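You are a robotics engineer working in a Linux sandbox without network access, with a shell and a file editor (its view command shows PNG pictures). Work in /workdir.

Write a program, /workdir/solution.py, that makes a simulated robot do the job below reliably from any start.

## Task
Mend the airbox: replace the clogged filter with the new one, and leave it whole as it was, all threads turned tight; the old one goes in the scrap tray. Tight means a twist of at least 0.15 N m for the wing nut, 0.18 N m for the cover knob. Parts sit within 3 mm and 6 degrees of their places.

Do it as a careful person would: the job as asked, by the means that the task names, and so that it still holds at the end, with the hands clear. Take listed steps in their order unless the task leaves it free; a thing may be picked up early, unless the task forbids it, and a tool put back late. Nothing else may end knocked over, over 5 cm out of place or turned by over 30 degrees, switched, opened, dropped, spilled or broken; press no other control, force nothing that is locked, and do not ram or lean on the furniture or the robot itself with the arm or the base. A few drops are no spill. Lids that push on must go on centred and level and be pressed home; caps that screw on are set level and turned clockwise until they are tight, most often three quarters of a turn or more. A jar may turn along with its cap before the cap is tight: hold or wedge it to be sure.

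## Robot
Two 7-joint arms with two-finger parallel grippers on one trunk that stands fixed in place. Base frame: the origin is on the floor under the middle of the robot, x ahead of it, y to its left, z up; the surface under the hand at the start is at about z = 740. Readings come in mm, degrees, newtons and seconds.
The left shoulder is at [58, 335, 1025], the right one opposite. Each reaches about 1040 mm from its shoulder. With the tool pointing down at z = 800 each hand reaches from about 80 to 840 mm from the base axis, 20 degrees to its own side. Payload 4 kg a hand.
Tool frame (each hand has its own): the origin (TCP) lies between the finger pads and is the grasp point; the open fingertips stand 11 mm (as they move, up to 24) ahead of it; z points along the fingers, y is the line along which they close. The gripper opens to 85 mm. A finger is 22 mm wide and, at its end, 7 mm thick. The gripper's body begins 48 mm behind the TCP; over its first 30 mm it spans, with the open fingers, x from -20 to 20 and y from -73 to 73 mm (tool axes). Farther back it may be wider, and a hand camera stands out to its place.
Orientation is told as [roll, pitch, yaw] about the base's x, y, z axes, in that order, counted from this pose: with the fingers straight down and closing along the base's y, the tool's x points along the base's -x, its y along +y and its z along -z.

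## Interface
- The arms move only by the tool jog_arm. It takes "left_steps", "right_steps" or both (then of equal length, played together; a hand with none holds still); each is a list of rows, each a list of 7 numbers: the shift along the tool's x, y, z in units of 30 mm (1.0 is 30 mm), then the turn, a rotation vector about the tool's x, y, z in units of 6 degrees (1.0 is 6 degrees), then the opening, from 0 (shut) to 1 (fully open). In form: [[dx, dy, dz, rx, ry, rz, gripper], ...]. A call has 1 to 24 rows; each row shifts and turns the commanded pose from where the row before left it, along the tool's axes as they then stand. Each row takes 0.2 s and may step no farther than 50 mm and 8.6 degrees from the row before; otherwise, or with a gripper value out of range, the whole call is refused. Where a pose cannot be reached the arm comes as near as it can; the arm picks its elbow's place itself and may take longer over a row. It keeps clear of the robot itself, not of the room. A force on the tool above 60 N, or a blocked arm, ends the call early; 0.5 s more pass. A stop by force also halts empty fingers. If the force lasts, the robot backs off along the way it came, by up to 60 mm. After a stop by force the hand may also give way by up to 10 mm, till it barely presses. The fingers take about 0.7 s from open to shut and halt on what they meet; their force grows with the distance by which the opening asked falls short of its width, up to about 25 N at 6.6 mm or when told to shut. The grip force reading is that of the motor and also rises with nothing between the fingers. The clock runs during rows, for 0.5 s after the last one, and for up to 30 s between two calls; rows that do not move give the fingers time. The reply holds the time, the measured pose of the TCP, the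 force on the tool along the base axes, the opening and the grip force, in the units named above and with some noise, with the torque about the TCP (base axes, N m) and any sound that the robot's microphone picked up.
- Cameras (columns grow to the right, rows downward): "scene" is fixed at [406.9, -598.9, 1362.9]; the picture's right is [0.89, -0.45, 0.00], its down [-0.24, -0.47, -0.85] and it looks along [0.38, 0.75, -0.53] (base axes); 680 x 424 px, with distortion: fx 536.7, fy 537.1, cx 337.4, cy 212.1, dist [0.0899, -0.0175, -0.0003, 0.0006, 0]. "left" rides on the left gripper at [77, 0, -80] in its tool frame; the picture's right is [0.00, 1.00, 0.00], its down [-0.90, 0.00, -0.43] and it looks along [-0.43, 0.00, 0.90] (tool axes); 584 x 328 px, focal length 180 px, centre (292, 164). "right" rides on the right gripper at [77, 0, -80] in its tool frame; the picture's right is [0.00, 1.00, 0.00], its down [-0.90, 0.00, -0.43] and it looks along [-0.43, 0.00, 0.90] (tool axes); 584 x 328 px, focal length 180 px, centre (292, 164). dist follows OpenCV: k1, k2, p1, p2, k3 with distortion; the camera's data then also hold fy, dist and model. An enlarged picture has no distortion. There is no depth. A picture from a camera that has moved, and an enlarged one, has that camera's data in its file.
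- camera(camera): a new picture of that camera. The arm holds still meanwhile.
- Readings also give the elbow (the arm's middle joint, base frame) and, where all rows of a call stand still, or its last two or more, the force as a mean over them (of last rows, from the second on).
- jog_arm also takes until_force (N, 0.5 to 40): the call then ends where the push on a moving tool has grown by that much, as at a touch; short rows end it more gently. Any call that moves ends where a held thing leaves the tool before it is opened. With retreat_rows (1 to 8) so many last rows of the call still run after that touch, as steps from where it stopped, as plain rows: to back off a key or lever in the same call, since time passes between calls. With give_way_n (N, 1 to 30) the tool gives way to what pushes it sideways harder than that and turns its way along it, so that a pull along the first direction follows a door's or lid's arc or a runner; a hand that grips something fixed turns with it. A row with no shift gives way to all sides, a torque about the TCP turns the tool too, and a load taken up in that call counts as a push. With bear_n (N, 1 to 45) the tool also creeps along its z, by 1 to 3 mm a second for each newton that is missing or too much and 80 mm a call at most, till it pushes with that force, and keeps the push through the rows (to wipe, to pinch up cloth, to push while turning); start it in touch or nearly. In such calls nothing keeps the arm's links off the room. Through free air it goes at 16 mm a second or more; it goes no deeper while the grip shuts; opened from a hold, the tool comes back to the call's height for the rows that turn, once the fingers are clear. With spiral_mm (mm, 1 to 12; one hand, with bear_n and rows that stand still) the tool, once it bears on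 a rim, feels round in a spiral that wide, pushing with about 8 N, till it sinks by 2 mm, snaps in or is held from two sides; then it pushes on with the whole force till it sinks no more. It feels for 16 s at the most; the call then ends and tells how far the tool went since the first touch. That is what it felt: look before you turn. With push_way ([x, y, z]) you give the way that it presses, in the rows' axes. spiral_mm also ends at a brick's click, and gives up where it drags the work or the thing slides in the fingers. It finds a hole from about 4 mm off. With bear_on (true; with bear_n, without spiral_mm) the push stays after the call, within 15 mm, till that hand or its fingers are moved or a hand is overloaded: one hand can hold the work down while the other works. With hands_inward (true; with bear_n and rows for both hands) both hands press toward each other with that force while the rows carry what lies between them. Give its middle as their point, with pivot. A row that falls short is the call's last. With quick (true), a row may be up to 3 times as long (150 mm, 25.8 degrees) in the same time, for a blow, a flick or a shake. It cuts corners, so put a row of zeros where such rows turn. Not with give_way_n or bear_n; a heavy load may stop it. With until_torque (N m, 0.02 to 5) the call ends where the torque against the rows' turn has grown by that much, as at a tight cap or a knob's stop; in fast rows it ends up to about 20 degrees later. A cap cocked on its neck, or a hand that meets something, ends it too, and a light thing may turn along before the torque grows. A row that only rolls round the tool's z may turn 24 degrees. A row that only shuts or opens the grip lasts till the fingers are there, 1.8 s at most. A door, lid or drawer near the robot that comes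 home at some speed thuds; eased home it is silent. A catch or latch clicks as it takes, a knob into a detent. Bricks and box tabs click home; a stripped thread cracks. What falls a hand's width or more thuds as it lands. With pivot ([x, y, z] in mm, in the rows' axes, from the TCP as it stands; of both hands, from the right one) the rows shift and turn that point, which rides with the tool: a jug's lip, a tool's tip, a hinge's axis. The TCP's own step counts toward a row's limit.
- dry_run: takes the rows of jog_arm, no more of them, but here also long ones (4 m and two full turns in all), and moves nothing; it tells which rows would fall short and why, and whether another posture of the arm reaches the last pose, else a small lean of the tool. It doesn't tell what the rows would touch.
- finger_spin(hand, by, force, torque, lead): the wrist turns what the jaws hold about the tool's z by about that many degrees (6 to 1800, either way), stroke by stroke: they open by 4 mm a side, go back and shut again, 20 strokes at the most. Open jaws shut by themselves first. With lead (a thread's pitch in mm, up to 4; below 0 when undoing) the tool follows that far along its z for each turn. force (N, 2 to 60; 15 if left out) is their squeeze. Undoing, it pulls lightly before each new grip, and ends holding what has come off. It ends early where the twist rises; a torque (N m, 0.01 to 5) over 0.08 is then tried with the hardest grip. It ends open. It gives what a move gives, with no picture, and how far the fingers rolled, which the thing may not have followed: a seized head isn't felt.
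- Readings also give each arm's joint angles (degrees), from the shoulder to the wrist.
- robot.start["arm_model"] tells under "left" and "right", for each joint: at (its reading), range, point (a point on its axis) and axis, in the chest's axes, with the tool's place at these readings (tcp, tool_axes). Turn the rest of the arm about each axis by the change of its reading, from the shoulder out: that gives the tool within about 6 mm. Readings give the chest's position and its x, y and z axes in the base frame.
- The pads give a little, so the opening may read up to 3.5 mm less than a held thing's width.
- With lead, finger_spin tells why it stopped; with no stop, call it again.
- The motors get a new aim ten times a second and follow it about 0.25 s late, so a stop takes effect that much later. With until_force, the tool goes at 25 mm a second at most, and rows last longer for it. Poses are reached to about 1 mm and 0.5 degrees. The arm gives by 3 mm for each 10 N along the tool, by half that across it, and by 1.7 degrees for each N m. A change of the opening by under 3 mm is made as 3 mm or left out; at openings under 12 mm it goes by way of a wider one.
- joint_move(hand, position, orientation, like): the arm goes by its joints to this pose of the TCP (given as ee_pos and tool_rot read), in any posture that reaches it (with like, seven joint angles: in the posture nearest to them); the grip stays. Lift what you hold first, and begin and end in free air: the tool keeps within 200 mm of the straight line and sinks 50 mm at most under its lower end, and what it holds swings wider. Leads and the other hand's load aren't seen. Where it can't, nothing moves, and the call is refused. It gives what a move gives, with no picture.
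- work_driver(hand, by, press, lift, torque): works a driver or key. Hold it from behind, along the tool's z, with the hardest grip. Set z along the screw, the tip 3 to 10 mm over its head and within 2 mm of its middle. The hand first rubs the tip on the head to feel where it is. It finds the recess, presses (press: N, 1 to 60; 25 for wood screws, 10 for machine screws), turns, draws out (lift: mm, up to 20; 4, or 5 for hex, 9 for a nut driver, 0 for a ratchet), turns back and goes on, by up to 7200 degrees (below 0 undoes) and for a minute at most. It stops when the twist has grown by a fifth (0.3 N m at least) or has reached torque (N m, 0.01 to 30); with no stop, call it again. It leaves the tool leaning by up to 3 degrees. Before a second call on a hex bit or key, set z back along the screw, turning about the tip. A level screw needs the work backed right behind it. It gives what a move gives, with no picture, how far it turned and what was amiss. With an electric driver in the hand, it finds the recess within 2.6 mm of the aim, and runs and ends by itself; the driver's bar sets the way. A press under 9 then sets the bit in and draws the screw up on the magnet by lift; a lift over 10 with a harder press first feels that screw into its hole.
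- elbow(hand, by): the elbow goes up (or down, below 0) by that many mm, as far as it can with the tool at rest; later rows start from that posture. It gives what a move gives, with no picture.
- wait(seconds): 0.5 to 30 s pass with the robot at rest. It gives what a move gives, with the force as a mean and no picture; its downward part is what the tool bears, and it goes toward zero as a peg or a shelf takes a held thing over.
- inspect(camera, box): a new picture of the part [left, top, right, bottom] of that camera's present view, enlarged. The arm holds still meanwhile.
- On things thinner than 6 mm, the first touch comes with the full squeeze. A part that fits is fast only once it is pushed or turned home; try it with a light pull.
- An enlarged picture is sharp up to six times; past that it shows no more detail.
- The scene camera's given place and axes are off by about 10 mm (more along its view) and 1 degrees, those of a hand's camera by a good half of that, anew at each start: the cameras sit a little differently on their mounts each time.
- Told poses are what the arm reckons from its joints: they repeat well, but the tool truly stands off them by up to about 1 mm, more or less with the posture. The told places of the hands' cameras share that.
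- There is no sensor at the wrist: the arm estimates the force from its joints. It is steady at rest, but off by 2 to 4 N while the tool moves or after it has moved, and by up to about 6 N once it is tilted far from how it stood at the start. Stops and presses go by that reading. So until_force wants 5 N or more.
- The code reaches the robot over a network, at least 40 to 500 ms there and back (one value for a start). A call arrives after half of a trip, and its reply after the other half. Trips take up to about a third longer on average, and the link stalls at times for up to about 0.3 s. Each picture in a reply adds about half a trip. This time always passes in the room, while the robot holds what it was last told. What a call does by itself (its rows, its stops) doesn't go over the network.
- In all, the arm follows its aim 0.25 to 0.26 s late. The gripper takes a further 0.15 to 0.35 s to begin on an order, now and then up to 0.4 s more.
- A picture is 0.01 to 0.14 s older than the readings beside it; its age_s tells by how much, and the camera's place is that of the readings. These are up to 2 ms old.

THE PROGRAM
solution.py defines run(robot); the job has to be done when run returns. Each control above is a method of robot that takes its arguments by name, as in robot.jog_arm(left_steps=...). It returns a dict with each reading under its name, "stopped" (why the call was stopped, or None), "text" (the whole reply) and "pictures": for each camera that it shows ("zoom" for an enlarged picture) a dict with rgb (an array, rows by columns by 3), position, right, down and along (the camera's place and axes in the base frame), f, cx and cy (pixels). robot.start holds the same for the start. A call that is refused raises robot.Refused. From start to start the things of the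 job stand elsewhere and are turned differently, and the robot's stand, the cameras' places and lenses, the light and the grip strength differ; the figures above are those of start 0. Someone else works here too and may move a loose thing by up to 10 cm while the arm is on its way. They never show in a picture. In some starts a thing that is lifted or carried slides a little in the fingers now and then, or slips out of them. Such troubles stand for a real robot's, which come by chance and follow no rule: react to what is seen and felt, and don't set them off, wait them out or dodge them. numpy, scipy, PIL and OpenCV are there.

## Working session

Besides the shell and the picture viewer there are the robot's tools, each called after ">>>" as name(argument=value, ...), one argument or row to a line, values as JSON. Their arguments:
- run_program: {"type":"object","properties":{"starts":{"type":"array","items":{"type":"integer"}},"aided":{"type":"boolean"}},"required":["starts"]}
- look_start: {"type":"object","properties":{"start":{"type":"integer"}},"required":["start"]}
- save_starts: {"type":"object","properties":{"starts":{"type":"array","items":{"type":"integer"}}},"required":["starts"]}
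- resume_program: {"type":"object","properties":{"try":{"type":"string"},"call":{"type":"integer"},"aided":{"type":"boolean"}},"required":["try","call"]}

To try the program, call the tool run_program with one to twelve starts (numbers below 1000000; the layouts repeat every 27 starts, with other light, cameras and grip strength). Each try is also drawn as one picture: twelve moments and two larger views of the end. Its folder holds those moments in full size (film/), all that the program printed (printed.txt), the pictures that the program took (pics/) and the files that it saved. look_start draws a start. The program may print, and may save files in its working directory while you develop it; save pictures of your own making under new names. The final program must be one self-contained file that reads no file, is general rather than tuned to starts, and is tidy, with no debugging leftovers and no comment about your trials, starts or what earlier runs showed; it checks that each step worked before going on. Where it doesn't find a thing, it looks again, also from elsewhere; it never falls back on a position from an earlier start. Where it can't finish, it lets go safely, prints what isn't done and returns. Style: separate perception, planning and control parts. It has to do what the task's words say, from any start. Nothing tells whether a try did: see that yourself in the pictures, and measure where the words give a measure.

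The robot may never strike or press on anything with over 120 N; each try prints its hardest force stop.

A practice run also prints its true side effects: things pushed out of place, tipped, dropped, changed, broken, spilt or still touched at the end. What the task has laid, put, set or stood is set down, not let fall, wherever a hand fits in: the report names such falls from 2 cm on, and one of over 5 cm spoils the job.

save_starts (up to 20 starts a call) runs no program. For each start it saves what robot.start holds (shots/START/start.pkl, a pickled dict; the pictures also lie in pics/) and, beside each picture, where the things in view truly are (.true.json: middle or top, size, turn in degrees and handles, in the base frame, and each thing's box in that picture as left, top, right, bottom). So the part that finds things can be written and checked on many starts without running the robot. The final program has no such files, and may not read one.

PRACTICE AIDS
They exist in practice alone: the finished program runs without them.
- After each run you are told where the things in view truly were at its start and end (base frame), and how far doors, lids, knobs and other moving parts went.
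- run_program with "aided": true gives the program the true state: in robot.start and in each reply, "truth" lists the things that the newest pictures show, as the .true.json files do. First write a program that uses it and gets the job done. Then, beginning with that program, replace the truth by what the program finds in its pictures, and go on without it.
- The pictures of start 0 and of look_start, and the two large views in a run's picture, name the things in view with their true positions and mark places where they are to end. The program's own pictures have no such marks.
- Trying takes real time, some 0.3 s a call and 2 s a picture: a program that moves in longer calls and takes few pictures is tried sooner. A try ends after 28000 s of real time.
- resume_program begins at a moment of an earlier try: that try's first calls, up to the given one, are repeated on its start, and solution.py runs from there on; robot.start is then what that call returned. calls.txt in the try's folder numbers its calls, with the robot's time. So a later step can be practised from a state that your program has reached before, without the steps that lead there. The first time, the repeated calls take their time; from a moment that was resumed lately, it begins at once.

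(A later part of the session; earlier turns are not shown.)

```bash
cd /workdir/dev && cat p3_planning.py p4_control.py
```

```text
# ======================================================================================================================
# Planning
# ======================================================================================================================

WRIST = 310.0               # from the TCP up to the middle of the wrist
STRETCH = 722.0             # the farthest that the wrist may be from the shoulder
UPRIGHT_REACH = 690.0       # how far from the shoulder the hand can work without leaning
MAX_ROLL = 130.0            # how far the hand may turn from the middle of its last joint's range
CELL = 5.0
GRID_CORNER = np.array([0.0, -1000.0])
GRID = np.stack(np.meshgrid(np.arange(240), np.arange(400), indexing='ij'), axis=-1) * CELL + GRID_CORNER


class Reach:
    """What one arm can do with its hand pointing down."""

    def __init__(self, shoulder):
        self.shoulder = shoulder

    def distance(self, xy):
        return np.linalg.norm(np.asarray(xy) - self.shoulder[:2], axis=-1)

    def yaw_for(self, xy, roll):
        """The hand's yaw here at which its last joint stands so far from the middle of its range."""
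        return bearing(xy - self.shoulder[:2]) + 180 + roll

    def roll(self, hand):
        return wrap(yaw_of(hand) - self.yaw_for(xy_of(hand), 0))

    def leaned(self, hand):
        """The pose, leaned about the TCP toward the shoulder if the wrist would be out of reach."""
        outward = heading(bearing(xy_of(hand) - self.shoulder[:2]))
        lean = turn([0.25 * outward[1], -0.25 * outward[0], 0])
        for _ in range(160):
            if length(apply(hand, [0, 0, WRIST]) - self.shoulder) <= STRETCH:
                break
            hand = frame(hand[:3, 3], lean @ hand[:3, :3])
        return hand

    def line(self, start, roll, goal, step):
        """Poses on the straight way from the start, where the wrist has this roll; it never turns past its stop."""
        yaws = self.yaw_for(xy_of(start), roll), self.yaw_for(xy_of(goal), self.roll(goal))
        leans = [Rotation.from_matrix(pose[:3, :3] @ turn([0, 0, -yaw])).as_rotvec(degrees=True)
                 for pose, yaw in zip((start, goal), yaws)]
        count = max(1, math.ceil(length(goal[:3, 3] - start[:3, 3]) / step),
                    math.ceil(math.hypot(yaws[1] - yaws[0], length(leans[1] - leans[0])) / 7.5))
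        return [self.leaned(frame(start[:3, 3] + share * (goal[:3, 3] - start[:3, 3]),
                                  turn(leans[0] + share * (leans[1] - leans[0]))
                                  @ turn([0, 0, yaws[0] + share * (yaws[1] - yaws[0])])))
                for share in np.arange(1, count + 1) / count]


def hand_points(opening):
    """Points on the underside of the hand, its camera and its wrist, in the hand's frame."""
    fingers = [(x, side * (opening / 2 + y), z) for side in (-1, 1) for x in (-12, 12)
               for y, z in ((0, -24), (13, -24), (34, 12))]
    body = [(x, y, 48) for x in (-22, 22) for y in np.linspace(-75, 75, 9)]
    camera = [(x, y, 60) for x in (-98, -80, -62) for y in (-18, 0, 18)]
    return np.vstack([fingers, body, camera, circle(45, 70), circle(68, 76)])


def underside(part):
    """Points that cover a part's underside, in its own frame."""
    corners = np.vstack(part.solids)[:, :2]
    rim = along_line(lifted(corners[ConvexHull(corners).vertices], 0), 12)[0]
    return np.vstack([rim * share for share in (1, 0.7, 0.35)] + [np.zeros((1, 3))])


def cells_of(xy):
    return np.clip(np.round((xy - GRID_CORNER) / CELL), 0, np.array(GRID.shape[:2]) - 1).astype(np.int32)


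def clearance(mask):
    """For each cell, how far it is to the nearest one outside the mask."""
    return ndimage.distance_transform_edt(mask) * CELL


class Table:
    """A map of the table: where it is bare, where the known things stand, and what else stands on it."""

    def __init__(self):
        self.poses = {}
        self.bare = np.zeros(GRID.shape[:2], bool)
        self.strange = np.zeros(GRID.shape[:2])
        self.from_edge = np.zeros(GRID.shape[:2])

    def survey(self, views):
        """Whatever is on the table, and is neither wood nor known, is taken to be tall."""
        points = lifted(GRID.reshape(-1, 2), TABLE)
        wood = sum(view.shows(points) & view.has_colour(points, 'wood') for view in views).reshape(GRID.shape[:2]) > 0
        wood = ndimage.binary_opening(ndimage.binary_closing(wood), iterations=2)
        known = clearance(self.known_heights() == 0) <= 25
        labels, _ = ndimage.label(wood | known)
        self.bare = labels == labels[tuple(cells_of(xy_of(self.poses[BASE])))]
        behind_edge = np.maximum.accumulate(self.bare, axis=0)
        strange = ndimage.binary_opening(behind_edge & ~self.bare, iterations=2)
        self.strange = np.where(strange, np.minimum(20 + 2.5 * clearance(strange), 270), 0)
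        self.from_edge = clearance(behind_edge)

    def known_heights(self, without=None):
        heights = np.zeros(GRID.shape[:2])
        for part, pose in self.poses.items():
            for solid in part.solids if part is not without else ():
                corners = apply(pose, solid)
                covered = np.zeros(heights.shape, np.uint8)
                cv2.fillConvexPoly(covered, cv2.convexHull(cells_of(corners[:, :2])[:, ::-1].copy()), 1)
                heights = np.maximum(heights, covered * (corners[:, 2].max() - TABLE))
        return heights

    def tops(self, without=None):
        """The z of the tallest thing within 10 mm of each cell; far below the table where there is none."""
        heights = ndimage.maximum_filter(np.maximum(self.known_heights(without), self.strange), 5)
        return np.where(heights > 0, TABLE + heights, 0.0)

    def solids(self, without=None):
        """The known things, as they hide another one from a camera."""
        things = [part for part in self.poses if part not in (without, TRAY)]
        if self.on_stud(without):
            things = [part for part in things if not self.on_stud(part)]
        return [planes for part in things for planes in part.planes_at(self.poses[part])] + self.stud_planes()

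    def stud_planes(self):
        return BASE.planes_at(self.poses[BASE])[-1:] if BASE in self.poses else []

    def on_stud(self, part):
        return part in self.poses and BASE in self.poses and length(xy_of(self.poses[part]) - xy_of(self.poses[BASE])) < 12

    def in_tray(self, part):
        corners = apply(inverse(self.poses[TRAY]) @ self.poses[part], part.solids[0])
        return bool((np.abs(corners[:, :2]) < [80, 65]).all() and corners[:, 2].min() < 12)


def overlap(tops, points):
    """How far these points would have to rise to pass over everything."""
    cells = cells_of(points[:, :2])
    return float((tops[cells[:, 0], cells[:, 1]] - points[:, 2]).max())


def best_grasp(tops, reach, part, pose):
    """Of the ways to hold a part at this pose, the one with the most room; gives (cost, hand pose)."""
    options = []
    points = hand_points(part.opening)
    for angle in np.arange(0, 360, part.period or 30):
        hand = pose @ nudge([0, 0, part.grip, 0, 0, angle])
        roll = abs(reach.roll(hand))
        if roll <= MAX_ROLL:
            crowding = max(0.0, overlap(tops, apply(reach.leaned(hand), points)) + 10)
            options.append((crowding + roll / 100, hand))
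    return min(options, key=lambda option: option[0])


def free_place(table, part, reaches, near, keep_free=()):
    """A level pose on the bare table for a part, where each of these arms has room to take it again."""
    tops = table.tops(without=part)
    free = table.bare & (tops == 0)
    for spot in keep_free:
        free &= np.linalg.norm(GRID - spot, axis=2) > 70
    room = clearance(free)
    for margin, farthest in ((35, 650), (20, 650), (10, UPRIGHT_REACH)):
        usable = (room > part.radius + margin) & (table.from_edge > part.radius + 20 + margin)
        for reach in reaches:
            usable &= (reach.distance(GRID) > 340) & (reach.distance(GRID) < farthest)
        usable[np.arange(usable.shape[0]) % 3 > 0] = usable[:, np.arange(usable.shape[1]) % 3 > 0] = False
        spots = GRID[usable]
        costs = (np.linalg.norm(spots - near, axis=1) - 1.5 * np.minimum(room[usable], part.radius + 60)
                 - np.minimum(table.from_edge[usable], 130))
        for spot in spots[np.argsort(costs)[:60]]:
            for roll in (0, 45, -45, 90):
                pose = level_pose(spot, TABLE, reaches[0].yaw_for(spot, roll))
                if all(best_grasp(tops, reach, part, pose)[0] < 1.3 for reach in reaches):
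                    return pose
    raise Trouble(f'there is no room on the table for the {part.name}')


def lowest_z(tops, hand, points):
    """The lowest z at which these points of the hand, or of its load, pass over everything."""
    return hand[2, 3] + overlap(tops, apply(hand, points)) + 8


def route(tops, reach, start, roll, goal, points):
    """The corners of a way for the hand: straight if that is clear, else up, over and down."""
    if all(lowest_z(tops, pose, points) <= pose[2, 3] for pose in reach.line(start, roll, goal, 10)):
        return [goal]
    z = min(start[2, 3], goal[2, 3])
    level = reach.line(at_height(start, z), roll, at_height(goal, z), 10)
    z = min(max(z, *(lowest_z(tops, pose, points) for pose in level)), TABLE + 320)
    corners = [at_height(start, z)] if z > start[2, 3] + 1 else []
    return corners + ([at_height(goal, z)] if z > goal[2, 3] + 1 else []) + [goal]


def turning_point(table, reach, part, start, goal):
    """The place between two others by way of which a carried part stays longest over the bare table."""
    cramped = clearance(table.bare & (table.tops() == 0)) < part.radius + 10

    def cost(spot):
        cells = cells_of(along_line(np.array([start, spot, goal, spot]), 10)[0])
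        return len(cells) + 3 * cramped[cells[:, 0], cells[:, 1]].sum()

    spots = GRID[::6, ::6].reshape(-1, 2)
    spots = spots[(np.linalg.norm(spots - (start + goal) / 2, axis=1) < 200)
                  & (reach.distance(spots) > 320) & (reach.distance(spots) < UPRIGHT_REACH)]
    return min([(start + goal) / 2, *spots], key=cost)


def low_route(table, reach, part, start, goal, points):
    """The corners of a way for a hand with a load, which should never be higher over the table than it has to be."""
    tops = np.maximum(table.tops(), TABLE + 15)
    spot = turning_point(table, reach, part, xy_of(start), xy_of(goal))
    z = min(start[2, 3], goal[2, 3])
    middle = level_pose(spot, z, reach.yaw_for(spot, (reach.roll(start) + reach.roll(goal)) / 2))
    poses = [start, *reach.line(at_height(start, z), reach.roll(start), middle, 20),
             *reach.line(middle, reach.roll(middle), at_height(goal, z), 20)]
    heights = ndimage.maximum_filter1d([min(lowest_z(tops, pose, points), TABLE + 320) for pose in poses], 3)
    heights[0], heights[-1] = max(heights[0], start[2, 3]), max(heights[-1], goal[2, 3])
    return [at_height(pose, height) for pose, height in zip(poses, heights)] + [goal]


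# ======================================================================================================================
# Control
# ======================================================================================================================

FULL_OPENING = 85.0
TO_TOOL = np.array([-1 / 30, 1 / 30, -1 / 30, -1 / 6, 1 / 6, -1 / 6])   # from steps in the hand's frame to a row


class Arm:
    """One arm with its gripper and its camera."""

    def __init__(self, robot, side, readings):
        self.robot, self.side, self.readings = robot, side, readings
        self.sign = 1 if side == 'left' else -1
        self.reach = Reach(np.array(readings['chest position']) + [58, 335 * self.sign, 0])
        self.opening = FULL_OPENING
        self.load = None                # the part that it holds
        self.held = np.eye(4)           # that part's pose in the hand's frame
        self.offsets = []               # of the hand's place by its camera from its place by the readings
        self.camera_error = np.eye(4)
        self.tint = None
        view = self.wide_view()
        self.tint, self.focal, self.size = table_tint(view.rgb), view.focal, np.array(view.rgb.shape[1::-1])
        self.aim = self.pose            # where it has been told to be

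    # ---- Readings ----------------------------------------------------------------------------------------------------

    def reading(self, name):
        return self.readings[f'{self.side}_{name}']

    @property
    def pose(self):
        return frame(self.reading('ee_pos') + np.median(self.offsets, axis=0),
                     Rotation.from_euler('xyz', self.reading('tool_rot'), degrees=True).as_matrix())

    @property
    def load_pose(self):
        return self.pose @ self.held

    @property
    def load_height(self):
        return self.load_pose[2, 3] - TABLE

    @property
    def roll(self):
        """How far the hand is turned from the middle of its range; the last joint tells which way round."""
        joint = -self.sign * self.reading('joint angles')[6]
        return joint + wrap(self.reach.roll(self.aim) - joint)

    @property
    def wound_up(self):
        """Whether the shoulder is turned so far round that it may come to a stop."""
        joints = self.reading('joint angles')
        return max(abs(joints[0]), abs(joints[2]), abs(joints[4])) > 105

    @property
    def width(self):
        return self.reading('gripper_width')

    @property
    def twist(self):
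        """The torque about the upright against a clockwise turn; it has to be read at rest."""
        return self.reading('moment')[2]

    def wide_view(self):
        return self.view_of(self.robot.camera(camera=self.side)['pictures'][self.side])

    def sharp_view(self):
        """The middle of the wide view, pieced together from four enlarged pictures."""
        wide, high = map(int, self.size * 3 // 8)
        left, top = int(self.size[0]) // 2 - wide, int(self.size[1]) // 11
        tiles = [[self.robot.inspect(camera=self.side, box=[x, y, x + wide, y + high])['pictures']['zoom']
                  for x in (left, left + wide)] for y in (top, top + high)]
        return self.view_of({**tiles[0][0], 'rgb': np.vstack([np.hstack([t['rgb'] for t in row]) for row in tiles])})

    def close_view(self, point, radius):
        """An enlarged picture of what lies within this radius of a point."""
        local = apply(inverse(self.pose @ CAMERA_MOUNT @ self.camera_error), point)
        depth = max(local[2], 30.0)
        half = np.clip(self.focal * radius / depth / self.size[1], 1 / 12, 1 / 2) * self.size
        middle = np.clip(self.size / 2 + self.focal * local[:2] / depth, half, self.size - half)
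        box = [int(round(edge)) for edge in (*(middle - half), *(middle + half))]
        return self.view_of(self.robot.inspect(camera=self.side, box=box)['pictures']['zoom'])

    def view_of(self, picture):
        view = View(picture, self.camera_error, self.tint, self.width)
        self.offsets.append(np.clip(view.hand[:3, 3] - self.reading('ee_pos'), -2, 2))
        return view

    # ---- Moves; each tells whether a touch ended it ------------------------------------------------------------------

    def send(self, steps, rest=0, **options):
        """Play steps, given in the hand's frame, and some rows of rest."""
        steps = [*steps, *np.zeros((rest, 6))]
        for first in range(0, len(steps), 24):
            rows = [[*map(float, step * TO_TOOL), self.opening / FULL_OPENING] for step in steps[first:first + 24]]
            reply = self.robot.jog_arm(**{f'{self.side}_steps': rows}, **options)
            self.readings.update(reply)
            before = self.aim
            for step in steps[first:first + 24]:
                self.aim = self.aim @ nudge(step)
            if reply['stopped'] and 'until_force' in options:
                way = steps_of(inverse(before) @ self.aim)
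                gone = steps_of(inverse(before) @ self.pose)
                self.aim = before @ nudge(way * (gone[:3] @ way[:3]) / max(way[:3] @ way[:3], 1e-6))
            elif reply['stopped'] or 'bear_n' in options or 'out of reach' in reply['text']:
                self.aim = self.pose
            if self.load and self.width < self.load.width - 6:
                raise Mishap(f'the {self.load.name} left the fingers')
            if reply['stopped']:
                return True
        return False

    def play(self, poses, **options):
        """Go through these poses, a row for each; a turn that is too much for one row gets several."""
        steps = []
        for before, after in zip([self.aim, *poses], poses):
            step = steps_of(inverse(before) @ after)
            count = 1 if length(step[:5]) < 1e-6 else math.ceil(length(step[3:]) / 8.4) or 1
            between = [before @ nudge(step * row / count) for row in range(count + 1)]
            steps += [steps_of(inverse(a) @ b) for a, b in zip(between, between[1:])]
        return self.send(steps, **options)

    def move(self, goal, step=35.0, **options):
        return self.play(self.reach.line(self.aim, self.roll, goal, step), **options)

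    def follow(self, corners, step):
        poses, roll = [self.aim], self.roll
        for corner in corners:
            if length(steps_of(inverse(poses[-1]) @ corner)) > 0.5:
                poses += self.reach.line(poses[-1], roll, corner, step)
                roll = self.reach.roll(corner)
        return self.play(poses[1:])

    def shift(self, dz, step=20.0, **options):
        return self.move(moved(self.aim, dz=dz), step, **options)

    def unwind(self):
        """Bring the arm into its plain posture, elbow up, while the hand stays where it is, in free air."""
        plain = [-bearing(xy_of(self.pose) - self.reach.shoulder[:2]) * self.sign, 25, 0, 80, 0, 80,
                 self.reading('joint angles')[6]]
        self.readings.update(self.robot.joint_move(hand=self.side, position=self.reading('ee_pos'),
                                                   orientation=self.reading('tool_rot'), like=plain))
        self.aim = self.pose

    def spun(self, angle, rate):
        """The poses of a turn about the hand's own axis, anticlockwise from above, by so many degrees a row."""
        count = max(1, math.ceil(abs(angle) / rate))
        return [self.aim @ nudge([0, 0, 0, 0, 0, angle * row / count]) for row in range(1, count + 1)]

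    def settle(self, goal, within, point=(0, 0, 0)):
        """Trim the hand's position until this point of it is where it would be at the goal."""
        self.aim = moved(self.aim, *(0.3 * (self.pose - self.aim)[:3, 3]))
        for _ in range(4):
            miss = apply(self.reach.leaned(goal), point) - apply(self.pose, point)
            if length(miss[:2]) < within and abs(miss[2]) < 1.0:
                break
            self.move(moved(self.aim, *(0.6 * miss)), rest=1)
        if length(miss) > 5:
            raise Trouble(f'the {self.side} arm cannot get to where it is needed')

    def lower(self, height, step):
        """Lower the held part to this height over the table; tells whether it came to rest on something before."""
        while self.load_height > height + 0.5:
            before = self.load_height
            if not self.shift(TABLE + height - (self.aim @ self.held)[2, 3], step, until_force=7):
                return self.load_height > height + 3
            if before - self.load_height < 1.0:
                return True
        return False

    # ---- The grip ----------------------------------------------------------------------------------------------------

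    def open(self, opening):
        self.load = None
        if abs(opening - self.opening) > 1:
            self.opening = opening
            self.send([], rest=2)

    def shut_on(self, part):
        self.opening = 0.0
        self.send([], rest=2)
        if not -4.5 < self.width - part.width < 2.0:
            raise Mishap(f'the fingers missed the {part.name}')
        self.load = part
```

```bash
cd /workdir/dev && cat p5_job.py
```

```text
# ======================================================================================================================
# The job
# ======================================================================================================================

TIGHT = 0.28                # N m: enough over what is asked to cover the error of the torque's reading
TRIES = 5


class Job:
    def __init__(self, robot):
        readings = dict(robot.start)
        self.arms = [Arm(robot, side, readings) for side in ('left', 'right')]
        self.main = self.helper = None
        self.table = Table()
        self.poses = self.table.poses
        self.homes = {}                 # each part's pose on the stud
        self.keep_free = []             # the place where one hand leaves a filter for the other
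        self.threads = {}               # for each thread, the degrees through which it held when it was undone
        self.slack = 0.0                # the degrees through which the thread in hand is sure to run free
        self.to_do = ['find the airbox, the new filter and the tray',
                      *(f'take off the {part.name}' for part in STACK),
                      'put the clogged filter in the tray',
                      *(f'fit the {part.name}' for part in (NEW_FILTER, *reversed(STACK)))]

    def run(self):
        self.survey()
        self.done()
        for part in STACK:
            self.retry(self.set_aside, part)
            self.done()
        self.retry(self.scrap, OLD_FILTER)
        self.done()
        for part in (NEW_FILTER, *reversed(STACK)):
            self.retry(self.mount, part)
            self.done()
        self.park(self.main)

    def done(self):
        print('done:', self.to_do.pop(0))

    def retry(self, step, part):
        for tries_left in reversed(range(TRIES)):
            try:
                return step(part)
            except Mishap as mishap:
                if not tries_left:
                    raise
                print(f'{mishap}; looking for it again')
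                self.back_off(part)

    def back_off(self, part):
        """Open the hand that lost or missed a part, and note where that happened."""
        for arm in self.arms:
            if arm.opening == 0:
                if arm.load:
                    self.poses[part] = level_pose(xy_of(arm.pose), TABLE, yaw_of(arm.load_pose))
                arm.open(part.opening)
                arm.shift(20)

    def give_up(self):
        """Put down what is held, and take the hands away."""
        for arm in self.arms:
            if arm.load and length(xy_of(arm.load_pose) - self.stud) > 12:
                self.put_down(arm, free_place(self.table, arm.load, [arm.reach], xy_of(arm.pose)))
            elif arm.load:
                arm.lower(arm.load.seat - 5, 2)
                arm.open(arm.load.opening)
            elif arm.opening == 0:
                arm.open(FULL_OPENING)
            arm.move(at_height(arm.aim, max(arm.aim[2, 3], TABLE + 200)))

    # ---- Getting about -----------------------------------------------------------------------------------------------

    @property
    def stud(self):
        return xy_of(self.poses[BASE])

    def travel(self, arm, goal):
        points, far = hand_points(arm.width), length(xy_of(goal) - xy_of(arm.pose)) > 30
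        if arm.load:
            points = np.vstack([points, apply(arm.held, underside(arm.load))])
        if arm.load and far:
            stopped = arm.follow(low_route(self.table, arm.reach, arm.load, arm.aim, goal, points), 25)
        else:
            tops = np.maximum(self.table.tops(), TABLE + 50 if far else 0)
            stopped = any(arm.move(corner, 25 if arm.load else 40)
                          for corner in route(tops, arm.reach, arm.aim, arm.roll, goal, points))
        if stopped:
            raise Trouble(f'the {arm.side} hand ran into something')

    def arm_for(self, part):
        """The main hand if it can get at this part upright, else the nearer one."""
        xy = xy_of(self.poses[part])
        if self.main.reach.distance(xy) <= UPRIGHT_REACH:
            return self.main
        return min(self.arms, key=lambda arm: arm.reach.distance(xy))

    def passing_place(self, part):
        return free_place(self.table, part, [self.main.reach, self.helper.reach], self.stud)

    def park(self, arm):
        spot = np.array([420.0, 470.0 * arm.sign])
        if length(xy_of(arm.pose) - spot) > 10:
            arm.move(at_height(arm.aim, max(arm.aim[2, 3], TABLE + 200)))
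            roll = np.clip(arm.roll, -MAX_ROLL, MAX_ROLL)
            self.travel(arm, level_pose(spot, TABLE + 290, arm.reach.yaw_for(spot, roll)))

    def make_room_for(self, arm):
        for other in self.arms:
            if other is not arm:
                self.park(other)

    def hand_over(self, arm, xy, z, roll):
        self.travel(arm, level_pose(xy, z, arm.reach.yaw_for(xy, roll)))

    # ---- Looking -----------------------------------------------------------------------------------------------------

    def look(self, arm, part, guess, radius):
        """The part near the guess, as the hand sees it from where it is; or None."""
        view = arm.close_view(apply(guess, [0, 0, 0.8 * part.height]), 1.1 * part.radius + radius)
        sighting = locate(view, part, guess, radius, ANY_HEIGHT, self.table.solids(without=part))
        return sighting if sighting and abs(sighting.pose[2, 3] - guess[2, 3]) < 20 else None

    def scan(self, arm, view, part, centre, radius, z=TABLE):
        """Take a close look at the likeliest places in a wide view."""
        found = candidates(view, part, centre, radius, z, self.table.solids(without=part))
        for merit, guess in best_apart(found, 4, 25.0):
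            sighting = merit > 0.15 and self.look(arm, part, guess, 10)
            if sighting:
                return sighting
        return None

    def lookouts(self):
        """Takes the hands, one after the other, to places high over the table."""
        yield from self.arms
        for arm in self.arms:
            xy = 550 * heading(bearing(xy_of(arm.pose)))
            self.hand_over(arm, xy, TABLE + 310, -20 * arm.sign)
            yield arm
        for arm in self.arms:
            self.make_room_for(arm)
            for angle, roll in ((5, 60), (25, -60), (45, 0)):
                self.hand_over(arm, 530 * heading(angle * arm.sign), TABLE + 310, roll * arm.sign)
                yield arm

    def survey(self):
        wanted = {COVER: TABLE + COVER.seat, NEW_FILTER: TABLE, TRAY: TABLE}
        views = []
        for arm in self.arms:
            if arm.wound_up:
                arm.unwind()
        for arm in self.lookouts():
            views.append(arm.wide_view())
            for part, z in list(wanted.items()):
                sighting = self.scan(arm, views[-1], part, xy_of(arm.pose), 600, z)
                if sighting:
                    self.poses[part] = level_pose(xy_of(sighting.pose), wanted.pop(part), yaw_of(sighting.pose))
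            if not wanted and len(views) > 1:
                break
        if wanted:
            raise Trouble('not found: ' + ', '.join(part.name for part in wanted))
        self.note_airbox(xy_of(self.poses[COVER]), yaw_of(self.poses[COVER]))
        self.main, self.helper = sorted(self.arms, key=lambda arm: arm.reach.distance(self.stud) - 5 * arm.sign)
        self.park(self.helper)
        views += self.measure_airbox()
        self.table.survey(views)
        if self.helper in (self.arm_for(TRAY), self.arm_for(NEW_FILTER)):
            self.keep_free = [xy_of(self.passing_place(OLD_FILTER))]

    def note_airbox(self, stud, yaw):
        """The carburettor, along the base's y, lies on the side away from the robot."""
        yaw = bearing(stud) - 90 + wrap(yaw - bearing(stud) + 90, 180)
        self.poses[BASE] = level_pose(stud, TABLE, yaw)
        for part in (NEW_FILTER, OLD_FILTER, *STACK):
            self.homes[part] = level_pose(stud, TABLE + part.seat, yaw)
        self.poses.update({part: self.homes[part] for part in (OLD_FILTER, *STACK)})

    def measure_airbox(self):
        """Look at the airbox from all round: that gives the stud's place and the error of the hand's camera."""
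        arm, views, sightings = self.main, [], []
        for roll, z in ((-110, 205), (-40, 190), (35, 205), (110, 185), (0, 215), (-75, 200)):
            self.hand_over(arm, self.stud, TABLE + z, roll * arm.sign)
            arm.send([], rest=1)
            views.append(arm.wide_view())
            view = arm.close_view(apply(self.poses[COVER], [0, 0, 90]), 66)
            cover = locate(view, COVER, self.poses[COVER], 25, ANY_HEIGHT, KNOB.planes_at(self.poses[KNOB]),
                           12 if sightings else 90)
            knob = cover and locate(view, KNOB, moved(cover.pose, dz=COVER.height), 4, ANY_HEIGHT)
            if knob:
                sightings += [cover, knob]
                self.note_airbox(xy_of(knob.pose), yaw_of(cover.pose))
            if len(sightings) >= 8:
                arm.camera_error, poses, miss = calibrate(sightings)
                if miss < 1.0:
                    self.note_airbox(xy_of(poses[KNOB]), yaw_of(poses[COVER]))
                    self.poses.update(poses)
                    for view in views:
                        view.camera = view.told @ arm.camera_error
                    return views
        raise Trouble('the airbox could not be measured')

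    def find_on_stud(self, arm, part):
        """The part's pose on the stud, seen from above it."""
        guess = self.poses[part]
        aslant = wrap(yaw_of(guess) + 60 - arm.reach.yaw_for(self.stud, 0), 180)
        as_it_is = np.clip(arm.roll, -MAX_ROLL, MAX_ROLL) if length(xy_of(arm.pose) - self.stud) < 5 else 0
        for roll in (aslant if part is NUT else as_it_is, 50, -50, 110):
            self.hand_over(arm, self.stud, TABLE + max(part.seat + part.grip, STUD_TOP) + 35, roll)
            for height in (part.seat, *(ledge for ledge in part.ledges if ledge > part.seat + 12)):
                sighting = self.look(arm, part, at_height(guess, TABLE + height), 6)
                if sighting:
                    self.poses[part] = sighting.pose
                    return sighting.pose
        raise Trouble(f'the {part.name} is not to be seen on the stud')

    def find_on_table(self, arm, part):
        """Hover over the part and find its pose; it may have been moved since it was last seen."""
        for _ in range(3):
            guess = self.poses[part]
            self.travel(arm, self.hover_over(arm, part, guess))
            sighting = self.look(arm, part, guess, 14) or self.search(arm, part, xy_of(guess))
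            if arm is self.main and abs(sighting.pose[2, 3] - guess[2, 3]) < 3:
                sighting = fit(sighting.view, part, at_height(sighting.pose, guess[2, 3]), sighting.pose, STANDING,
                               self.table.solids(without=part))
            self.poses[part] = level_pose(xy_of(sighting.pose), guess[2, 3], yaw_of(sighting.pose))
            if length(xy_of(sighting.pose) - xy_of(sighting.view.hand)) < 20:
                break
        return self.poses[part]

    def hover_over(self, arm, part, pose):
        if part is TRAY:
            return moved(self.hover_over(arm, OLD_FILTER, pose), dz=60)
        hand = best_grasp(self.table.tops(without=part), arm.reach, part, pose)[1]
        return at_height(hand, max(hand[2, 3] + 45, TABLE + 90))

    def search(self, arm, part, centre):
        """Look for a part all round the place where it was, from several sides."""
        print(f'the {part.name} is not where it was; looking around')
        for roll, z, radius in ((None, 0, 130), (0, 170, 130), (100, 170, 150), (-100, 170, 150), (40, 250, 300)):
            if roll is not None:
                self.hand_over(arm, centre, TABLE + z + part.height / 2, roll)
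            sighting = self.scan(arm, arm.wide_view(), part, centre, radius)
            if sighting:
                return sighting
        raise Trouble(f'the {part.name} is lost')

    def check_hold(self, arm):
        """See how the part lies in the fingers; only the main hand's camera is known well enough for that."""
        part = arm.load
        if arm is self.main:
            view = arm.close_view(apply(arm.load_pose, [0, 0, 0.8 * part.height]), 1.1 * part.radius + 8)
            swing = 36 if part is NUT else 0            # the pads hold it by its round hub
            sighting = locate(view, part, view.hand @ arm.held, 8, HELD + [0, 0, 0, 0, 0, swing], within=swing)
            if sighting:
                arm.held = inverse(view.hand) @ sighting.pose

    # ---- Taking and putting ------------------------------------------------------------------------------------------

    def grasp(self, arm, part, hand):
        """Come down on a part from above with the jaws open, and shut them."""
        self.travel(arm, at_height(hand, max(arm.aim[2, 3], hand[2, 3] + 25)))
        arm.move(moved(hand, dz=part.height - part.grip + 28))
        if arm.move(hand, 5, until_force=12):
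            arm.shift(30)
            raise Mishap(f'the fingers came down on the {part.name}')
        arm.settle(hand, 0.6)
        arm.shut_on(part)
        seen = inverse(arm.pose) @ self.poses[part]
        squared = yaw_of(seen) - wrap(yaw_of(seen), part.period or 1)
        arm.held = level_pose([seen[0, 3], 0], seen[2, 3], squared)

    def pick_up(self, arm, part):
        self.make_room_for(arm)
        arm.open(part.opening if arm is self.main else FULL_OPENING)
        pose = self.find_on_table(arm, part)
        self.grasp(arm, part, best_grasp(self.table.tops(without=part), arm.reach, part, pose)[1])
        del self.poses[part]
        arm.shift(30, 8)
        self.check_hold(arm)

    def put_down(self, arm, place):
        """Carry the held part to a place on the table or in the tray, lower it till it touches, and let go."""
        part, height = arm.load, place[2, 3] - TABLE
        hand = best_grasp(self.table.tops(), arm.reach, part, place)[1]
        goal = level_pose(xy_of(place), place[2, 3], yaw_of(hand) + yaw_of(arm.held)) @ inverse(arm.held)
        self.travel(arm, moved(goal, dz=38))
        if not arm.lower(height + 12, 5):
            arm.lower(height - 12, 1.2)
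        if arm.load_height > height + 12:
            raise Trouble(f'the {part.name} does not come to rest where it should')
        self.poses[part] = level_pose(xy_of(arm.load_pose), place[2, 3], yaw_of(arm.load_pose))
        arm.open(part.opening)
        arm.move(at_height(arm.aim, max(arm.aim[2, 3] + 45, TABLE + 90)))

    def take_off(self, part):
        """Take a part off the stud, unscrewing it if it is threaded, and hold it over the stud."""
        arm = self.main
        self.make_room_for(arm)
        arm.open(part.opening)
        pose = self.find_on_stud(arm, part)
        if part.pitch:
            self.unscrew(arm, part)
        else:
            self.grasp(arm, part, best_grasp(np.zeros(GRID.shape[:2]), arm.reach, part, pose)[1])
        del self.poses[part]
        if arm.shift(STUD_TOP + 10 - arm.load_height, 5, until_force=15):
            raise Trouble(f'the {part.name} does not come off the stud')
        self.check_hold(arm)

    def set_aside(self, part):
        if part in self.poses and not self.table.on_stud(part):
            self.find_on_table(self.main, part)
            return
        self.take_off(part)
        near = self.stud + [0, 60 * self.main.sign]
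        self.put_down(self.main, free_place(self.table, part, [self.main.reach], near, self.keep_free))

    def scrap(self, part):
        carrier = self.arm_for(TRAY)
        if carrier is self.main:
            self.find_on_table(carrier, TRAY)
        if part not in self.poses or self.table.on_stud(part):
            self.take_off(part)
            if carrier is self.helper:
                self.put_down(self.main, self.passing_place(part))
                self.make_room_for(carrier)
                self.find_on_table(carrier, TRAY)
        if not carrier.load:
            self.pick_up(carrier, part)
        self.put_down(carrier, moved(self.poses[TRAY], dz=TRAY_FLOOR))

    def bring_near(self, part):
        """Put a part that the main hand could not take upright at a place where it can."""
        if self.main.reach.distance(xy_of(self.poses[part])) > UPRIGHT_REACH:
            arm = self.arm_for(part)
            self.pick_up(arm, part)
            self.put_down(arm, free_place(self.table, part, [arm.reach, self.main.reach], self.stud))

    def mount(self, part):
        """Put a part on the stud and see that it is home. One that has fallen onto the stud is put on afresh."""
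        arm = self.main
        if self.table.on_stud(part):
            self.take_off(part)
        else:
            self.bring_near(part)
            self.pick_up(arm, part)
        self.lower_onto_stud(arm, part)
        if part.pitch:
            self.start_thread(arm, part)
            self.screw_down(arm, part)
        else:
            self.let_go_on_stud(arm, part)
        arm.shift(30)
        off = inverse(self.homes[part]) @ self.find_on_stud(arm, part)
        if length(off[:2, 3]) > 3 or abs(off[2, 3]) > 3:
            raise Mishap(f'the {part.name} is not home')

    def let_go_on_stud(self, arm, part):
        self.poses[part] = level_pose(self.stud, arm.load_pose[2, 3], yaw_of(arm.load_pose))
        arm.open(part.opening)

    def lower_onto_stud(self, arm, part):
        """Lower the held part down the stud; wherever it catches, feel round for the way."""
        turns = np.arange(0, 360, 360 if part is COVER else 15 if part.pitch or not part.period else part.period)
        home = min((self.homes[part] @ nudge([0, 0, 0, 0, 0, angle]) for angle in turns),
                   key=lambda pose: abs(arm.reach.roll(pose @ inverse(arm.held)) - part.stroke / 2))

        def hand_at(height):
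            return at_height(home, TABLE + height) @ inverse(arm.held)

        self.travel(arm, hand_at(STUD_TOP + 10))
        self.check_hold(arm)
        arm.move(hand_at(STUD_TOP + 10))
        rest = part.seat + part.pitch * (self.threads.get(part, 0) + part.stroke / 2) / 360

        def feed(height, step):
            for _ in range(3):
                if not arm.lower(height, step) or arm.load_height < rest + 1.5:
                    break
                arm.send([], rest=2, bear_n=8, spiral_mm=3)

        for ledge in part.ledges:
            feed(ledge + 4, 4)
            if abs(arm.load_height - ledge - 4) < 2:
                arm.settle(hand_at(ledge + 4), 0.3, arm.held[:3, 3])
            feed(ledge - 9, 1)
        if arm.load_height > rest + 6:
            feed(rest + 4, 4)
        if arm.load_height > rest + 1:
            feed(rest - 8, 1)
        if arm.load_height > rest + 3:
            raise Trouble(f'the {part.name} does not go down the stud')

    # ---- Threads -----------------------------------------------------------------------------------------------------

    def hand_on_stud(self, arm, part, roll):
        """The hold on a threaded part at which the wrist's roll is nearest to this."""
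        pose = self.poses[part]
        off = wrap(arm.reach.yaw_for(self.stud, roll) - yaw_of(pose), part.period)
        options = [roll - off + step for step in (0, part.period, -part.period)]
        roll = next(option for option in options if abs(option) <= MAX_ROLL)
        return level_pose(self.stud, pose[2, 3] + part.grip, arm.reach.yaw_for(self.stud, roll))

    def regrip(self, arm, part, roll, turned):
        """Let go of a part that has been turned so far on its thread, turn the wrist back and take it again."""
        self.poses[part] = level_pose(self.stud, self.poses[part][2, 3] + part.pitch * turned / 360,
                                      yaw_of(arm.load_pose))
        hand = self.hand_on_stud(arm, part, roll)
        arm.open(part.opening)
        arm.play(arm.spun(arm.reach.roll(hand) - arm.roll, 20) + [hand], rest=1)
        arm.settle(hand, 0.8)
        arm.shut_on(part)
        arm.held = inverse(hand) @ self.poses[part]

    @staticmethod
    def lifts_off(arm):
        """Try the held part with a light pull."""
        z = arm.pose[2, 3]
        arm.move(at_height(arm.aim, z + 4), rest=2)
        return arm.pose[2, 3] - z > 2.7

    def unscrew(self, arm, part):
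        self.grasp(arm, part, self.hand_on_stud(arm, part, -part.stroke / 2))
        total = 0
        while total < 15 * 360:
            angle = part.stroke / 2 - arm.roll
            arm.play(arm.spun(angle, 20 if total else 6))
            if self.lifts_off(arm):
                self.threads.setdefault(part, total)
                return
            total += angle
            self.regrip(arm, part, -part.stroke / 2, angle)
        raise Trouble(f'the {part.name} does not come off its thread')

    def start_thread(self, arm, part):
        """Turn the part about the stud under a light push until it no longer lifts off."""
        for _ in range(6):
            start, axis = arm.pose, level_pose(self.stud, 0, 0)
            arm.play([moved(axis @ nudge([0, 0, 0, 0, 0, -a]) @ inverse(axis) @ start, dz=-1.5 - part.pitch * a / 360)
                      for a in np.arange(8, arm.roll + part.stroke / 2, 8)])
            if not self.lifts_off(arm):
                self.slack = self.threads[part] - 1.5 * part.stroke
                self.poses[part] = level_pose(self.stud, TABLE + part.seat + part.pitch * self.threads[part] / 360, 0)
                return
            arm.play(arm.spun(part.stroke / 2 - arm.roll, 20))
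            arm.lower(arm.load_height - 12, 1)
        raise Trouble(f'the {part.name} does not take its thread')

    def screw_down(self, arm, part):
        """Run the part down its thread, fast as far as that is sure to be free, then slowly till it is tight."""
        turned = 0
        for _ in range(round(15 * 360 / part.stroke)):
            self.regrip(arm, part, part.stroke / 2, turned)
            start = arm.roll
            if self.slack < part.stroke:
                if self.tighten(arm, part):
                    return
            elif arm.play(arm.spun(-part.stroke / 2 - start, 20), until_torque=0.5):
                self.slack = 0
            turned = arm.roll - start
            self.slack += turned
        raise Trouble(f'the {part.name} does not come tight')

    def tighten(self, arm, part):
        """One slow stroke, in small steps once a twist sets in. What counts is the twist that goes as the jaws open."""
        width, small_steps = arm.width, 0
        while arm.roll > 5 - part.stroke / 2:
            if small_steps:
                small_steps -= 1
                arm.play(arm.spun(-2.5, 2.5), rest=3)
            elif arm.play(arm.spun(max(-part.stroke / 2 - arm.roll, -40), 2), rest=3, until_torque=0.35):
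                small_steps = 10
                continue
            twist = arm.twist
            if twist > TIGHT + 0.12 or arm.width > width + 1.5:
                self.poses[part] = level_pose(self.stud, self.poses[part][2, 3], yaw_of(arm.load_pose))
                arm.open(part.opening)
                arm.send([], rest=3)
                return twist - arm.twist > TIGHT
        return False


def run(robot):
    job = Job(robot)
    try:
        job.run()
    except (Trouble, robot.Refused) as trouble:
        print(f'stopping: {trouble}')
        try:
            job.give_up()
        except (Trouble, robot.Refused) as further:
            print(f'while letting go: {further}')
        print('not done: ' + '; '.join(job.to_do))
```

```bash
cd /workdir/dev && cat dbg.py drops.py exp_drop.py lib.py build.sh pr.sh ed.py vw.py refit.py; ls ../runs | tail -40; nproc; free -g
```

```text
# ---------------- development logging (not part of the final program) ----------------
import time as _time, traceback as _tb
from PIL import Image as _Image
_run, _locate, _calibrate = run, locate, calibrate
_state = {'n': 0, 'k': 0, 'truth': {}}
np.set_printoptions(suppress=True, linewidth=200)
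import builtins as _b
_file = open('log.txt', 'w')
def _log(*a): _b.print(*a, file=_file, flush=True)
def print(*a):
    _log(*a)
    if not str(a[0]).startswith('done'): _b.print('#%d' % _state['n'], *[str(x)[:400 if 'Traceback' not in str(x) else 9000] for x in a])
def _show(p): return np.r_[p[:3, 3], Rotation.from_matrix(p[:3, :3]).as_euler('xyz', degrees=True)].round(2).tolist()
def _caller():
    return '>'.join(f.name for f in _tb.extract_stack()[:-2] if f.name not in ('run', '_run', '<module>', 'send', 'play', 'retry', 'call', '<genexpr>', 'feed') and 'solution' in f.filename)[-60:]
class _Proxy:
    def __init__(s, r): s.r = r; s.start = r.start; s.Refused = r.Refused
    def __getattr__(s, name):
        def call(**k):
            rep = getattr(s.r, name)(**k); _state['n'] += 1
            for t in rep.get('truth', []) or []:
                if 'centre' in t: _state['truth'][t['name']] = t
            if name == 'jog_arm':
                side = 'left' if 'left_steps' in k else 'right'; rows = np.array(k[side + '_steps']); g = lambda n: rep[side + '_' + n]
                extra = [l for l in rep['text'].split('\n') if l and not l.startswith(('left_', 'right_', 'chest', 't:', 'truth'))]
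                extra = [l for l in extra if l != rep['stopped'] and 'joints allow' not in l]
                _log('#%d t%.0f %s %s n%d d%s r%.0f g%.0f %s -> %s %s F%s Mz%.2f w%.1f j7 %.0f %s %s' % (_state['n'], rep['t'], side[0], _caller(), len(rows), (rows[:, :3].sum(0) * [-30, 30, -30]).round(1).tolist(), -6 * rows[:, 5].sum(), rows[-1, 6] * 85,
                    {a: b for a, b in k.items() if 'steps' not in a} or '', g('ee_pos'), g('tool_rot'), g('force'), g('moment')[2], g('gripper_width'), g('joint angles')[6], ('STOP ' + rep['stopped']) if rep['stopped'] else '', extra or ''))
            return rep
        return call
def locate(view, part, guess, radius, spreads, others=(), within=90.0):
    s = _locate(view, part, guess, radius, spreads, others, within); allf = _state['allf'][:3]; b = s or (allf[0] if allf else None)
    name = {'cover': 'airbox cover'}.get(part.name, part.name); t = _state['truth'].get(name)
    _log('   LOC #%d %s %s %s shares %s col %s pose %s%s%s' % (_state['n'], _caller(), part.name, 'ok' if s else 'NONE', [round(a.share, 2) for a in allf], b and round(colour_share(view, part, b.pose, others), 2), b and _show(b.pose),
          ' inhand %s' % _show(inverse(view.hand) @ b.pose) if b and spreads[0] < 10 else '', ' TRUE %s %s %s %s' % (t['centre'][:2], t['foot_top_z'][0], t['yaw'], t['tilt']) if t else ''))
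    _state['k'] += 1
    with open('loc%04d%s.pkl' % (_state['n'], 'k' * (part is KNOB)), 'wb') as f:
        import pickle; pickle.dump(dict(n=_state['n'], part=part.name, guess=guess, radius=radius, spreads=spreads, others=list(others), within=within, told=view.told, camera=view.camera, hand=view.hand, table=view.table, fingers=view.fingers, focal=view.focal, centre=view.centre, pose=b and b.pose, ok=bool(s), truth=t, jpg=cv2.imencode('.png', view.rgb)[1]), f)
    return s
_fits_near, _send = fits_near, Arm.send
def fits_near(*a): _state['allf'] = _fits_near(*a); return _state['allf']
def send(self, *a, **k):
    try: return _send(self, *a, **k)
    finally:
        d = self.pose[:3, 3] - self.aim[:3, 3]; r = steps_of(inverse(self.aim) @ self.pose)[3:]
        _log('   ~ off', d.round(1).tolist(), r.round(1).tolist(), ('h %.1f' % self.load_height) if self.load else '')
Arm.send = send
def calibrate(sightings):
    e, p, m = _calibrate(sightings); _log('   CAL', _show(e), {k.name: _show(v) for k, v in p.items()}, round(m, 2)); return e, p, m
def run(robot):
    t = _time.time()
    try: _run(_Proxy(robot))
    except Exception: print(_tb.format_exc())
    print('real seconds', round(_time.time() - t))
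from lib import *
import glob
from PIL import Image
PARTS={p.name:p for p in (NEW_FILTER,OLD_FILTER,PLATE,NUT,COVER,KNOB,TRAY,BASE)}
def load_view(d):
    v=View.__new__(View); v.rgb=cv2.imdecode(d['jpg'],1)
    for k in ('focal','centre','told','camera','hand','table','fingers'): setattr(v,k,d[k])
    v.directions={}; return v
def samples(pat='02[0-9]'):
    for f in sorted(glob.glob(f'/workdir/runs/{pat}*/drop*.pkl')):
        d=pickle.load(open(f,'rb')); t=d['truth'].get({'cover':'airbox cover'}.get(d['part'],d['part']))
        d['t']=t; d['id']=f.split('/')[-2][9:]+':'+f[-8:-4].lstrip('0')
        d['near']=bool(t) and t['centre'][2]>735 and t['centre'][2]<890 and length(np.array(t['centre'][:2])-d['centre'])<170
        yield d
def crop(v,c,r,S=200):
    mid=v.project(np.array(c,float)); R=r*v.scale(np.array(c,float)); M=np.array([[1,0,R-mid[0]],[0,1,R-mid[1]]])*S/2/R
    return cv2.warpAffine(np.clip(v.rgb*(190/np.percentile(v.rgb,90)),0,255).astype(np.uint8),M,(S,S),flags=cv2.INTER_CUBIC),M
if __name__=='__main__':
    ims=[]
    for d in samples():
        t=d['t']
        if not t or t['centre'][2]<735 or t['tilt']<=10 or t['centre'][2]>890: continue
        V=[load_view(v) for v in d['views']]; c=np.array(t['centre'],float)
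        V=[v for v in V if v.shows(c[None])[0]]
        if not V: print('out of view',d['id'],d['part']); continue
        V.sort(key=lambda v:-v.scale(c))
        for v in (V+V)[:2]:
            im,_=crop(v,c,1.5*PARTS[d['part']].radius); cv2.putText(im,'%s %d'%(d['id'],t['tilt']),(2,12),0,.4,(255,255,0)); ims.append(im)
    while len(ims)%6: ims.append(ims[0]*0)
    Image.fromarray(np.vstack([np.hstack(ims[i:i+6]) for i in range(0,len(ims),6)])).save('/tmp/a.png')


# ---- experiment: let parts fall near the airbox and record how they look
import pickle as _pk
def _record(job, arm, part, centre):
    views = []
    for roll, z in ((0, 185), (115, 175), (-115, 175)):
        job.hand_over(arm, centre, TABLE + z, roll)
        arm.send([], rest=1)
        v = arm.sharp_view()
        views.append(dict(told=v.told, camera=v.camera, hand=v.hand, table=v.table, fingers=v.fingers, focal=v.focal, centre=v.centre, jpg=cv2.imencode('.png', v.rgb)[1]))
    name = {'cover': 'airbox cover'}.get(part.name, part.name); t = _state['truth'].get(name)
    with open('drop%04d.pkl' % _state['n'], 'wb') as f:
        _pk.dump(dict(part=part.name, centre=centre, views=views, truth=dict(_state['truth']), poses={k.name: v for k, v in job.poses.items()}, bare=np.packbits(job.table.bare)), f)
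    print('drop', part.name, t and (t['centre'], t['yaw'], t['tilt']))
    return t
def _exp(job):
    job.survey(); arm = job.main
    rng = np.random.default_rng(int(abs(job.stud[0] * 1e4)) % 100000)
    front = yaw_of(job.poses[BASE]) - 90
    for part in (KNOB, COVER, NUT, PLATE, OLD_FILTER, NEW_FILTER):
        for k in range(3):
            try:
                if job.table.on_stud(part): job.take_off(part)
                elif job.arm_for(part) is arm: job.pick_up(arm, part)
                else: break
                free = clearance(job.table.bare & (job.table.tops() == 0))
                spots = [job.stud + heading(front + rng.uniform(-110, 110)) * (part.radius + rng.uniform(25, 75)) for _ in range(4)]
                spot = max(spots, key=lambda s: free[tuple(cells_of(job.stud + (s - job.stud) / length(s - job.stud) * 150))] + rng.uniform(0, 20))
                if part is COVER: spot = job.stud + (spot - job.stud) * 1.25
                hand = level_pose(spot, TABLE + 160 + part.grip, arm.reach.yaw_for(spot, rng.uniform(-90, 90)))
                job.travel(arm, hand)
                arm.move(frame(hand[:3, 3], turn([*(heading(rng.uniform(0, 360)) * rng.uniform(5, 35)), 0]) @ hand[:3, :3]))
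                arm.open(FULL_OPENING); arm.move(hand)
            except Mishap as m:
                print('mishap', m); spot = xy_of(arm.pose); arm.open(FULL_OPENING); arm.shift(30); job.poses.pop(part, None)
            t = _record(job, arm, part, spot + rng.normal(0, 15, 2))
            if not t: break
            job.poses[part] = level_pose(t['centre'][:2], t['foot_top_z'][0] if t['tilt'] < 3 else t['centre'][2] - part.height / 2, t['yaw'])
            if t['tilt'] > 3 or t['foot_top_z'][0] > 742: break
Job.run = _exp
import os,sys,time,pickle
D=os.path.dirname(os.path.abspath(__file__))
for f in ('p0_geometry','p1_parts','p2_perception','p3_planning'):
    if os.path.exists(f'{D}/{f}.py'): exec(compile(open(f'{D}/{f}.py').read(),f+'.py','exec'))
from dl import *
def hand_of(d,side): return frame(d[side+'_ee_pos'],Rotation.from_euler('xyz',d[side+'_tool_rot'],degrees=True).as_matrix())
def truth(s):
    T={}
    for c in ('scene','left','right'):
        for t in json.load(open(f'{D}/../shots/{s}/pics/000_{c}.true.json'))['things']:
            if 'centre' in t: T[t['name']]=t
    return T
def draw(view,sights,gain=1):
    im=np.clip(view.rgb*float(gain),0,255).astype(np.uint8)
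    for s in sights:
        if s is None: continue
        _,pl,_,_=edges_in_view(view,s.part,s.pose,())
        for a in pl: cv2.circle(im,(int(a[0]*16),int(a[1]*16)),12,(255,0,255),-1,cv2.LINE_AA,4)
        for a in view.project(apply(s.pose,s.points)): cv2.circle(im,(int(a[0]*16),int(a[1]*16)),14,(0,255,0),-1,cv2.LINE_AA,4)
    return im
def show(p): return np.r_[p[:3,3],Rotation.from_matrix(p[:3,:3]).as_euler('xyz',degrees=True)].round(2)
np.set_printoptions(suppress=True,linewidth=160)
#!/bin/bash
# build.sh [extra files]: the program, with development logging and extras appended if any are named
cd /workdir/dev
cat p0_geometry.py p1_parts.py p2_perception.py p3_planning.py p4_control.py p5_job.py "$@" > ../solution.py
python3 -m pyflakes ../solution.py 2>/dev/null; python3 -c "import ast;ast.parse(open('/workdir/solution.py').read())"; wc -l ../solution.py
#!/bin/bash
# pr.sh RUN : condensed log
cat $(ls /workdir/runs/$1/log.txt /workdir/runs/$1/printed.txt 2>/dev/null | head -1) | python3 -c "
import sys,re
t=sys.stdin.read()
t=re.sub(r'\[\"(left|right) joints allow[^\n]*','',t)
t=re.sub(r' *\n   ~ off',' ~',t)
t=re.sub(r'-?0\.0([],])',r'0\1',t).replace(', ',',')
t=re.sub(r'stopped in (row \d+) \([a-z ]+\): ',r'\1 ',t)
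for a in ('; the commanded pose is now the measured one',\"'until_\",' by the amount asked','><genexpr>','set_aside>','survey>','scrap>','mount>'): t=t.replace(a,'')
t=t.replace('>move ',' ')
t=re.sub(r'the force on the tool changed[^~\n]*','force ',t)
t=re.sub(r' j7 -?\d+','',t)
print(t)"
"""Small editing helpers."""
class F:
    def __init__(s,name): s.n='/workdir/dev/'+name; s.t=open(s.n).read()
    def rep(s,a,b,count=1):
        assert s.t.count(a)>=1,('missing',a); assert count!=1 or s.t.count(a)==1,('many',a); s.t=s.t.replace(a,b); return s
    def sub(s,a,b,new):
        i=s.t.index(a); j=s.t.index(b,i+1) if b else len(s.t); s.t=s.t[:i]+new+s.t[j:]; return s
    def save(s): open(s.n,'w').write(s.t)
"""vw.py out.png run:n ... : saved looks side by side, plain and with the fitted edges."""
from refit import *
from PIL import Image
ims=[]; S=300
for a in sys.argv[2:]:
    r,n=a.split(':'); k=n.endswith('k'); f=glob.glob('/workdir/runs/%s/loc%04d%s.pkl'%(r,int(n.rstrip('k')),'k'*k))[0]
    d,v,p=load(f); g=200/max(np.percentile(v.rgb,90),60)
    s=match_edges(v,p,d['pose'],d['others'],2) if d['pose'] is not None else None
    mid=v.project(apply(d['pose'] if s else d['guess'],[0,0,p.height*.6])); R=max(60,1.35*max(p.radius,p.height/2)*v.scale(d['guess'][:3,3]+[0,0,p.height]))
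    M=np.array([[1,0,R-mid[0]],[0,1,R-mid[1]]])*S/2/R
    im=cv2.warpAffine(draw(v,[],g),M,(S,S)); o=im.copy()
    if s:
        _,pl,_,_=edges_in_view(v,p,s.pose,d['others']); good=v.project(apply(s.pose,s.points))[np.abs(s.misses(s.pose))<max(1,.02*p.radius*v.scale(s.pose[:3,3]))]
        for P,c in ((pl,(255,0,255)),(good,(0,255,0))):
            for q in P@M[:,:2].T+M[:,2]: cv2.circle(o,(int(q[0]*16),int(q[1]*16)),16,c,-1,cv2.LINE_AA,4)
    ims.append(np.vstack([im,o]))
Image.fromarray(np.hstack(ims)).save(sys.argv[1])
"""refit.py RUN [filter]: fit the saved looks of a run again with the present code."""
from lib import *
import glob
NEWF=True
PARTS={p.name:p for p in (NEW_FILTER,OLD_FILTER,PLATE,NUT,COVER,KNOB,TRAY)}
def load(f):
    d=pickle.load(open(f,'rb'))
    v=View.__new__(View); v.rgb=cv2.imdecode(d['jpg'],1)
    for k in ('focal','centre','told','camera','hand','table','fingers'): setattr(v,k,d[k])
    v.directions={}
    if NEWF: v.fingers=[planes_of(apply(v.hand,s)) for s in finger_solids(PARTS[d['part']].width)] if d['spreads'][0]<10 else v.fingers
    return d,v,PARTS[d['part']]
if __name__=='__main__':
  for f in sorted(glob.glob(f'/workdir/runs/{sys.argv[1]}*/loc*.pkl')):
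    d,v,p=load(f)
    if len(sys.argv)>2 and sys.argv[2] not in p.name: continue
    held=d['spreads'][0]<10
    sp=HELD.copy() if held else ANY_HEIGHT
    if held and p is NUT: sp[5]=20
    t=time.time(); F=fits_near(v,p,d['guess'],d['radius'],sp,d['others'],35 if held and p is NUT else d['within']); t=time.time()-t
    b=F[0]; T=d['truth']
    print(f[-11:-4],p.name[:8],'%.1fs'%t,[round(s.share,2) for s in F[:4]],show(b.pose).tolist(),('H',show(inverse(v.hand)@b.pose).tolist()) if held else '',T and (T['centre'][:2],T['foot_top_z'][0],T['yaw']))
015_start0
016_start0
016_start3
016_start6
016_start9
017_start1
017_start10
017_start11
017_start12
017_start2
017_start3
017_start4
017_start5
017_start6
017_start7
017_start8
017_start9
018_start1
018_start13
018_start14
018_start15
018_start16
018_start2
018_start27
018_start30
018_start32
018_start33
018_start35
018_start38
019_start38
020_start1
020_start13
020_start14
020_start15
020_start16
020_start2
020_start27
020_start32
020_start33
020_start38
2
               total        used        free      shared  buff/cache   available
Mem:               3           0           3           0           0           3
Swap:              0           0           0
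```

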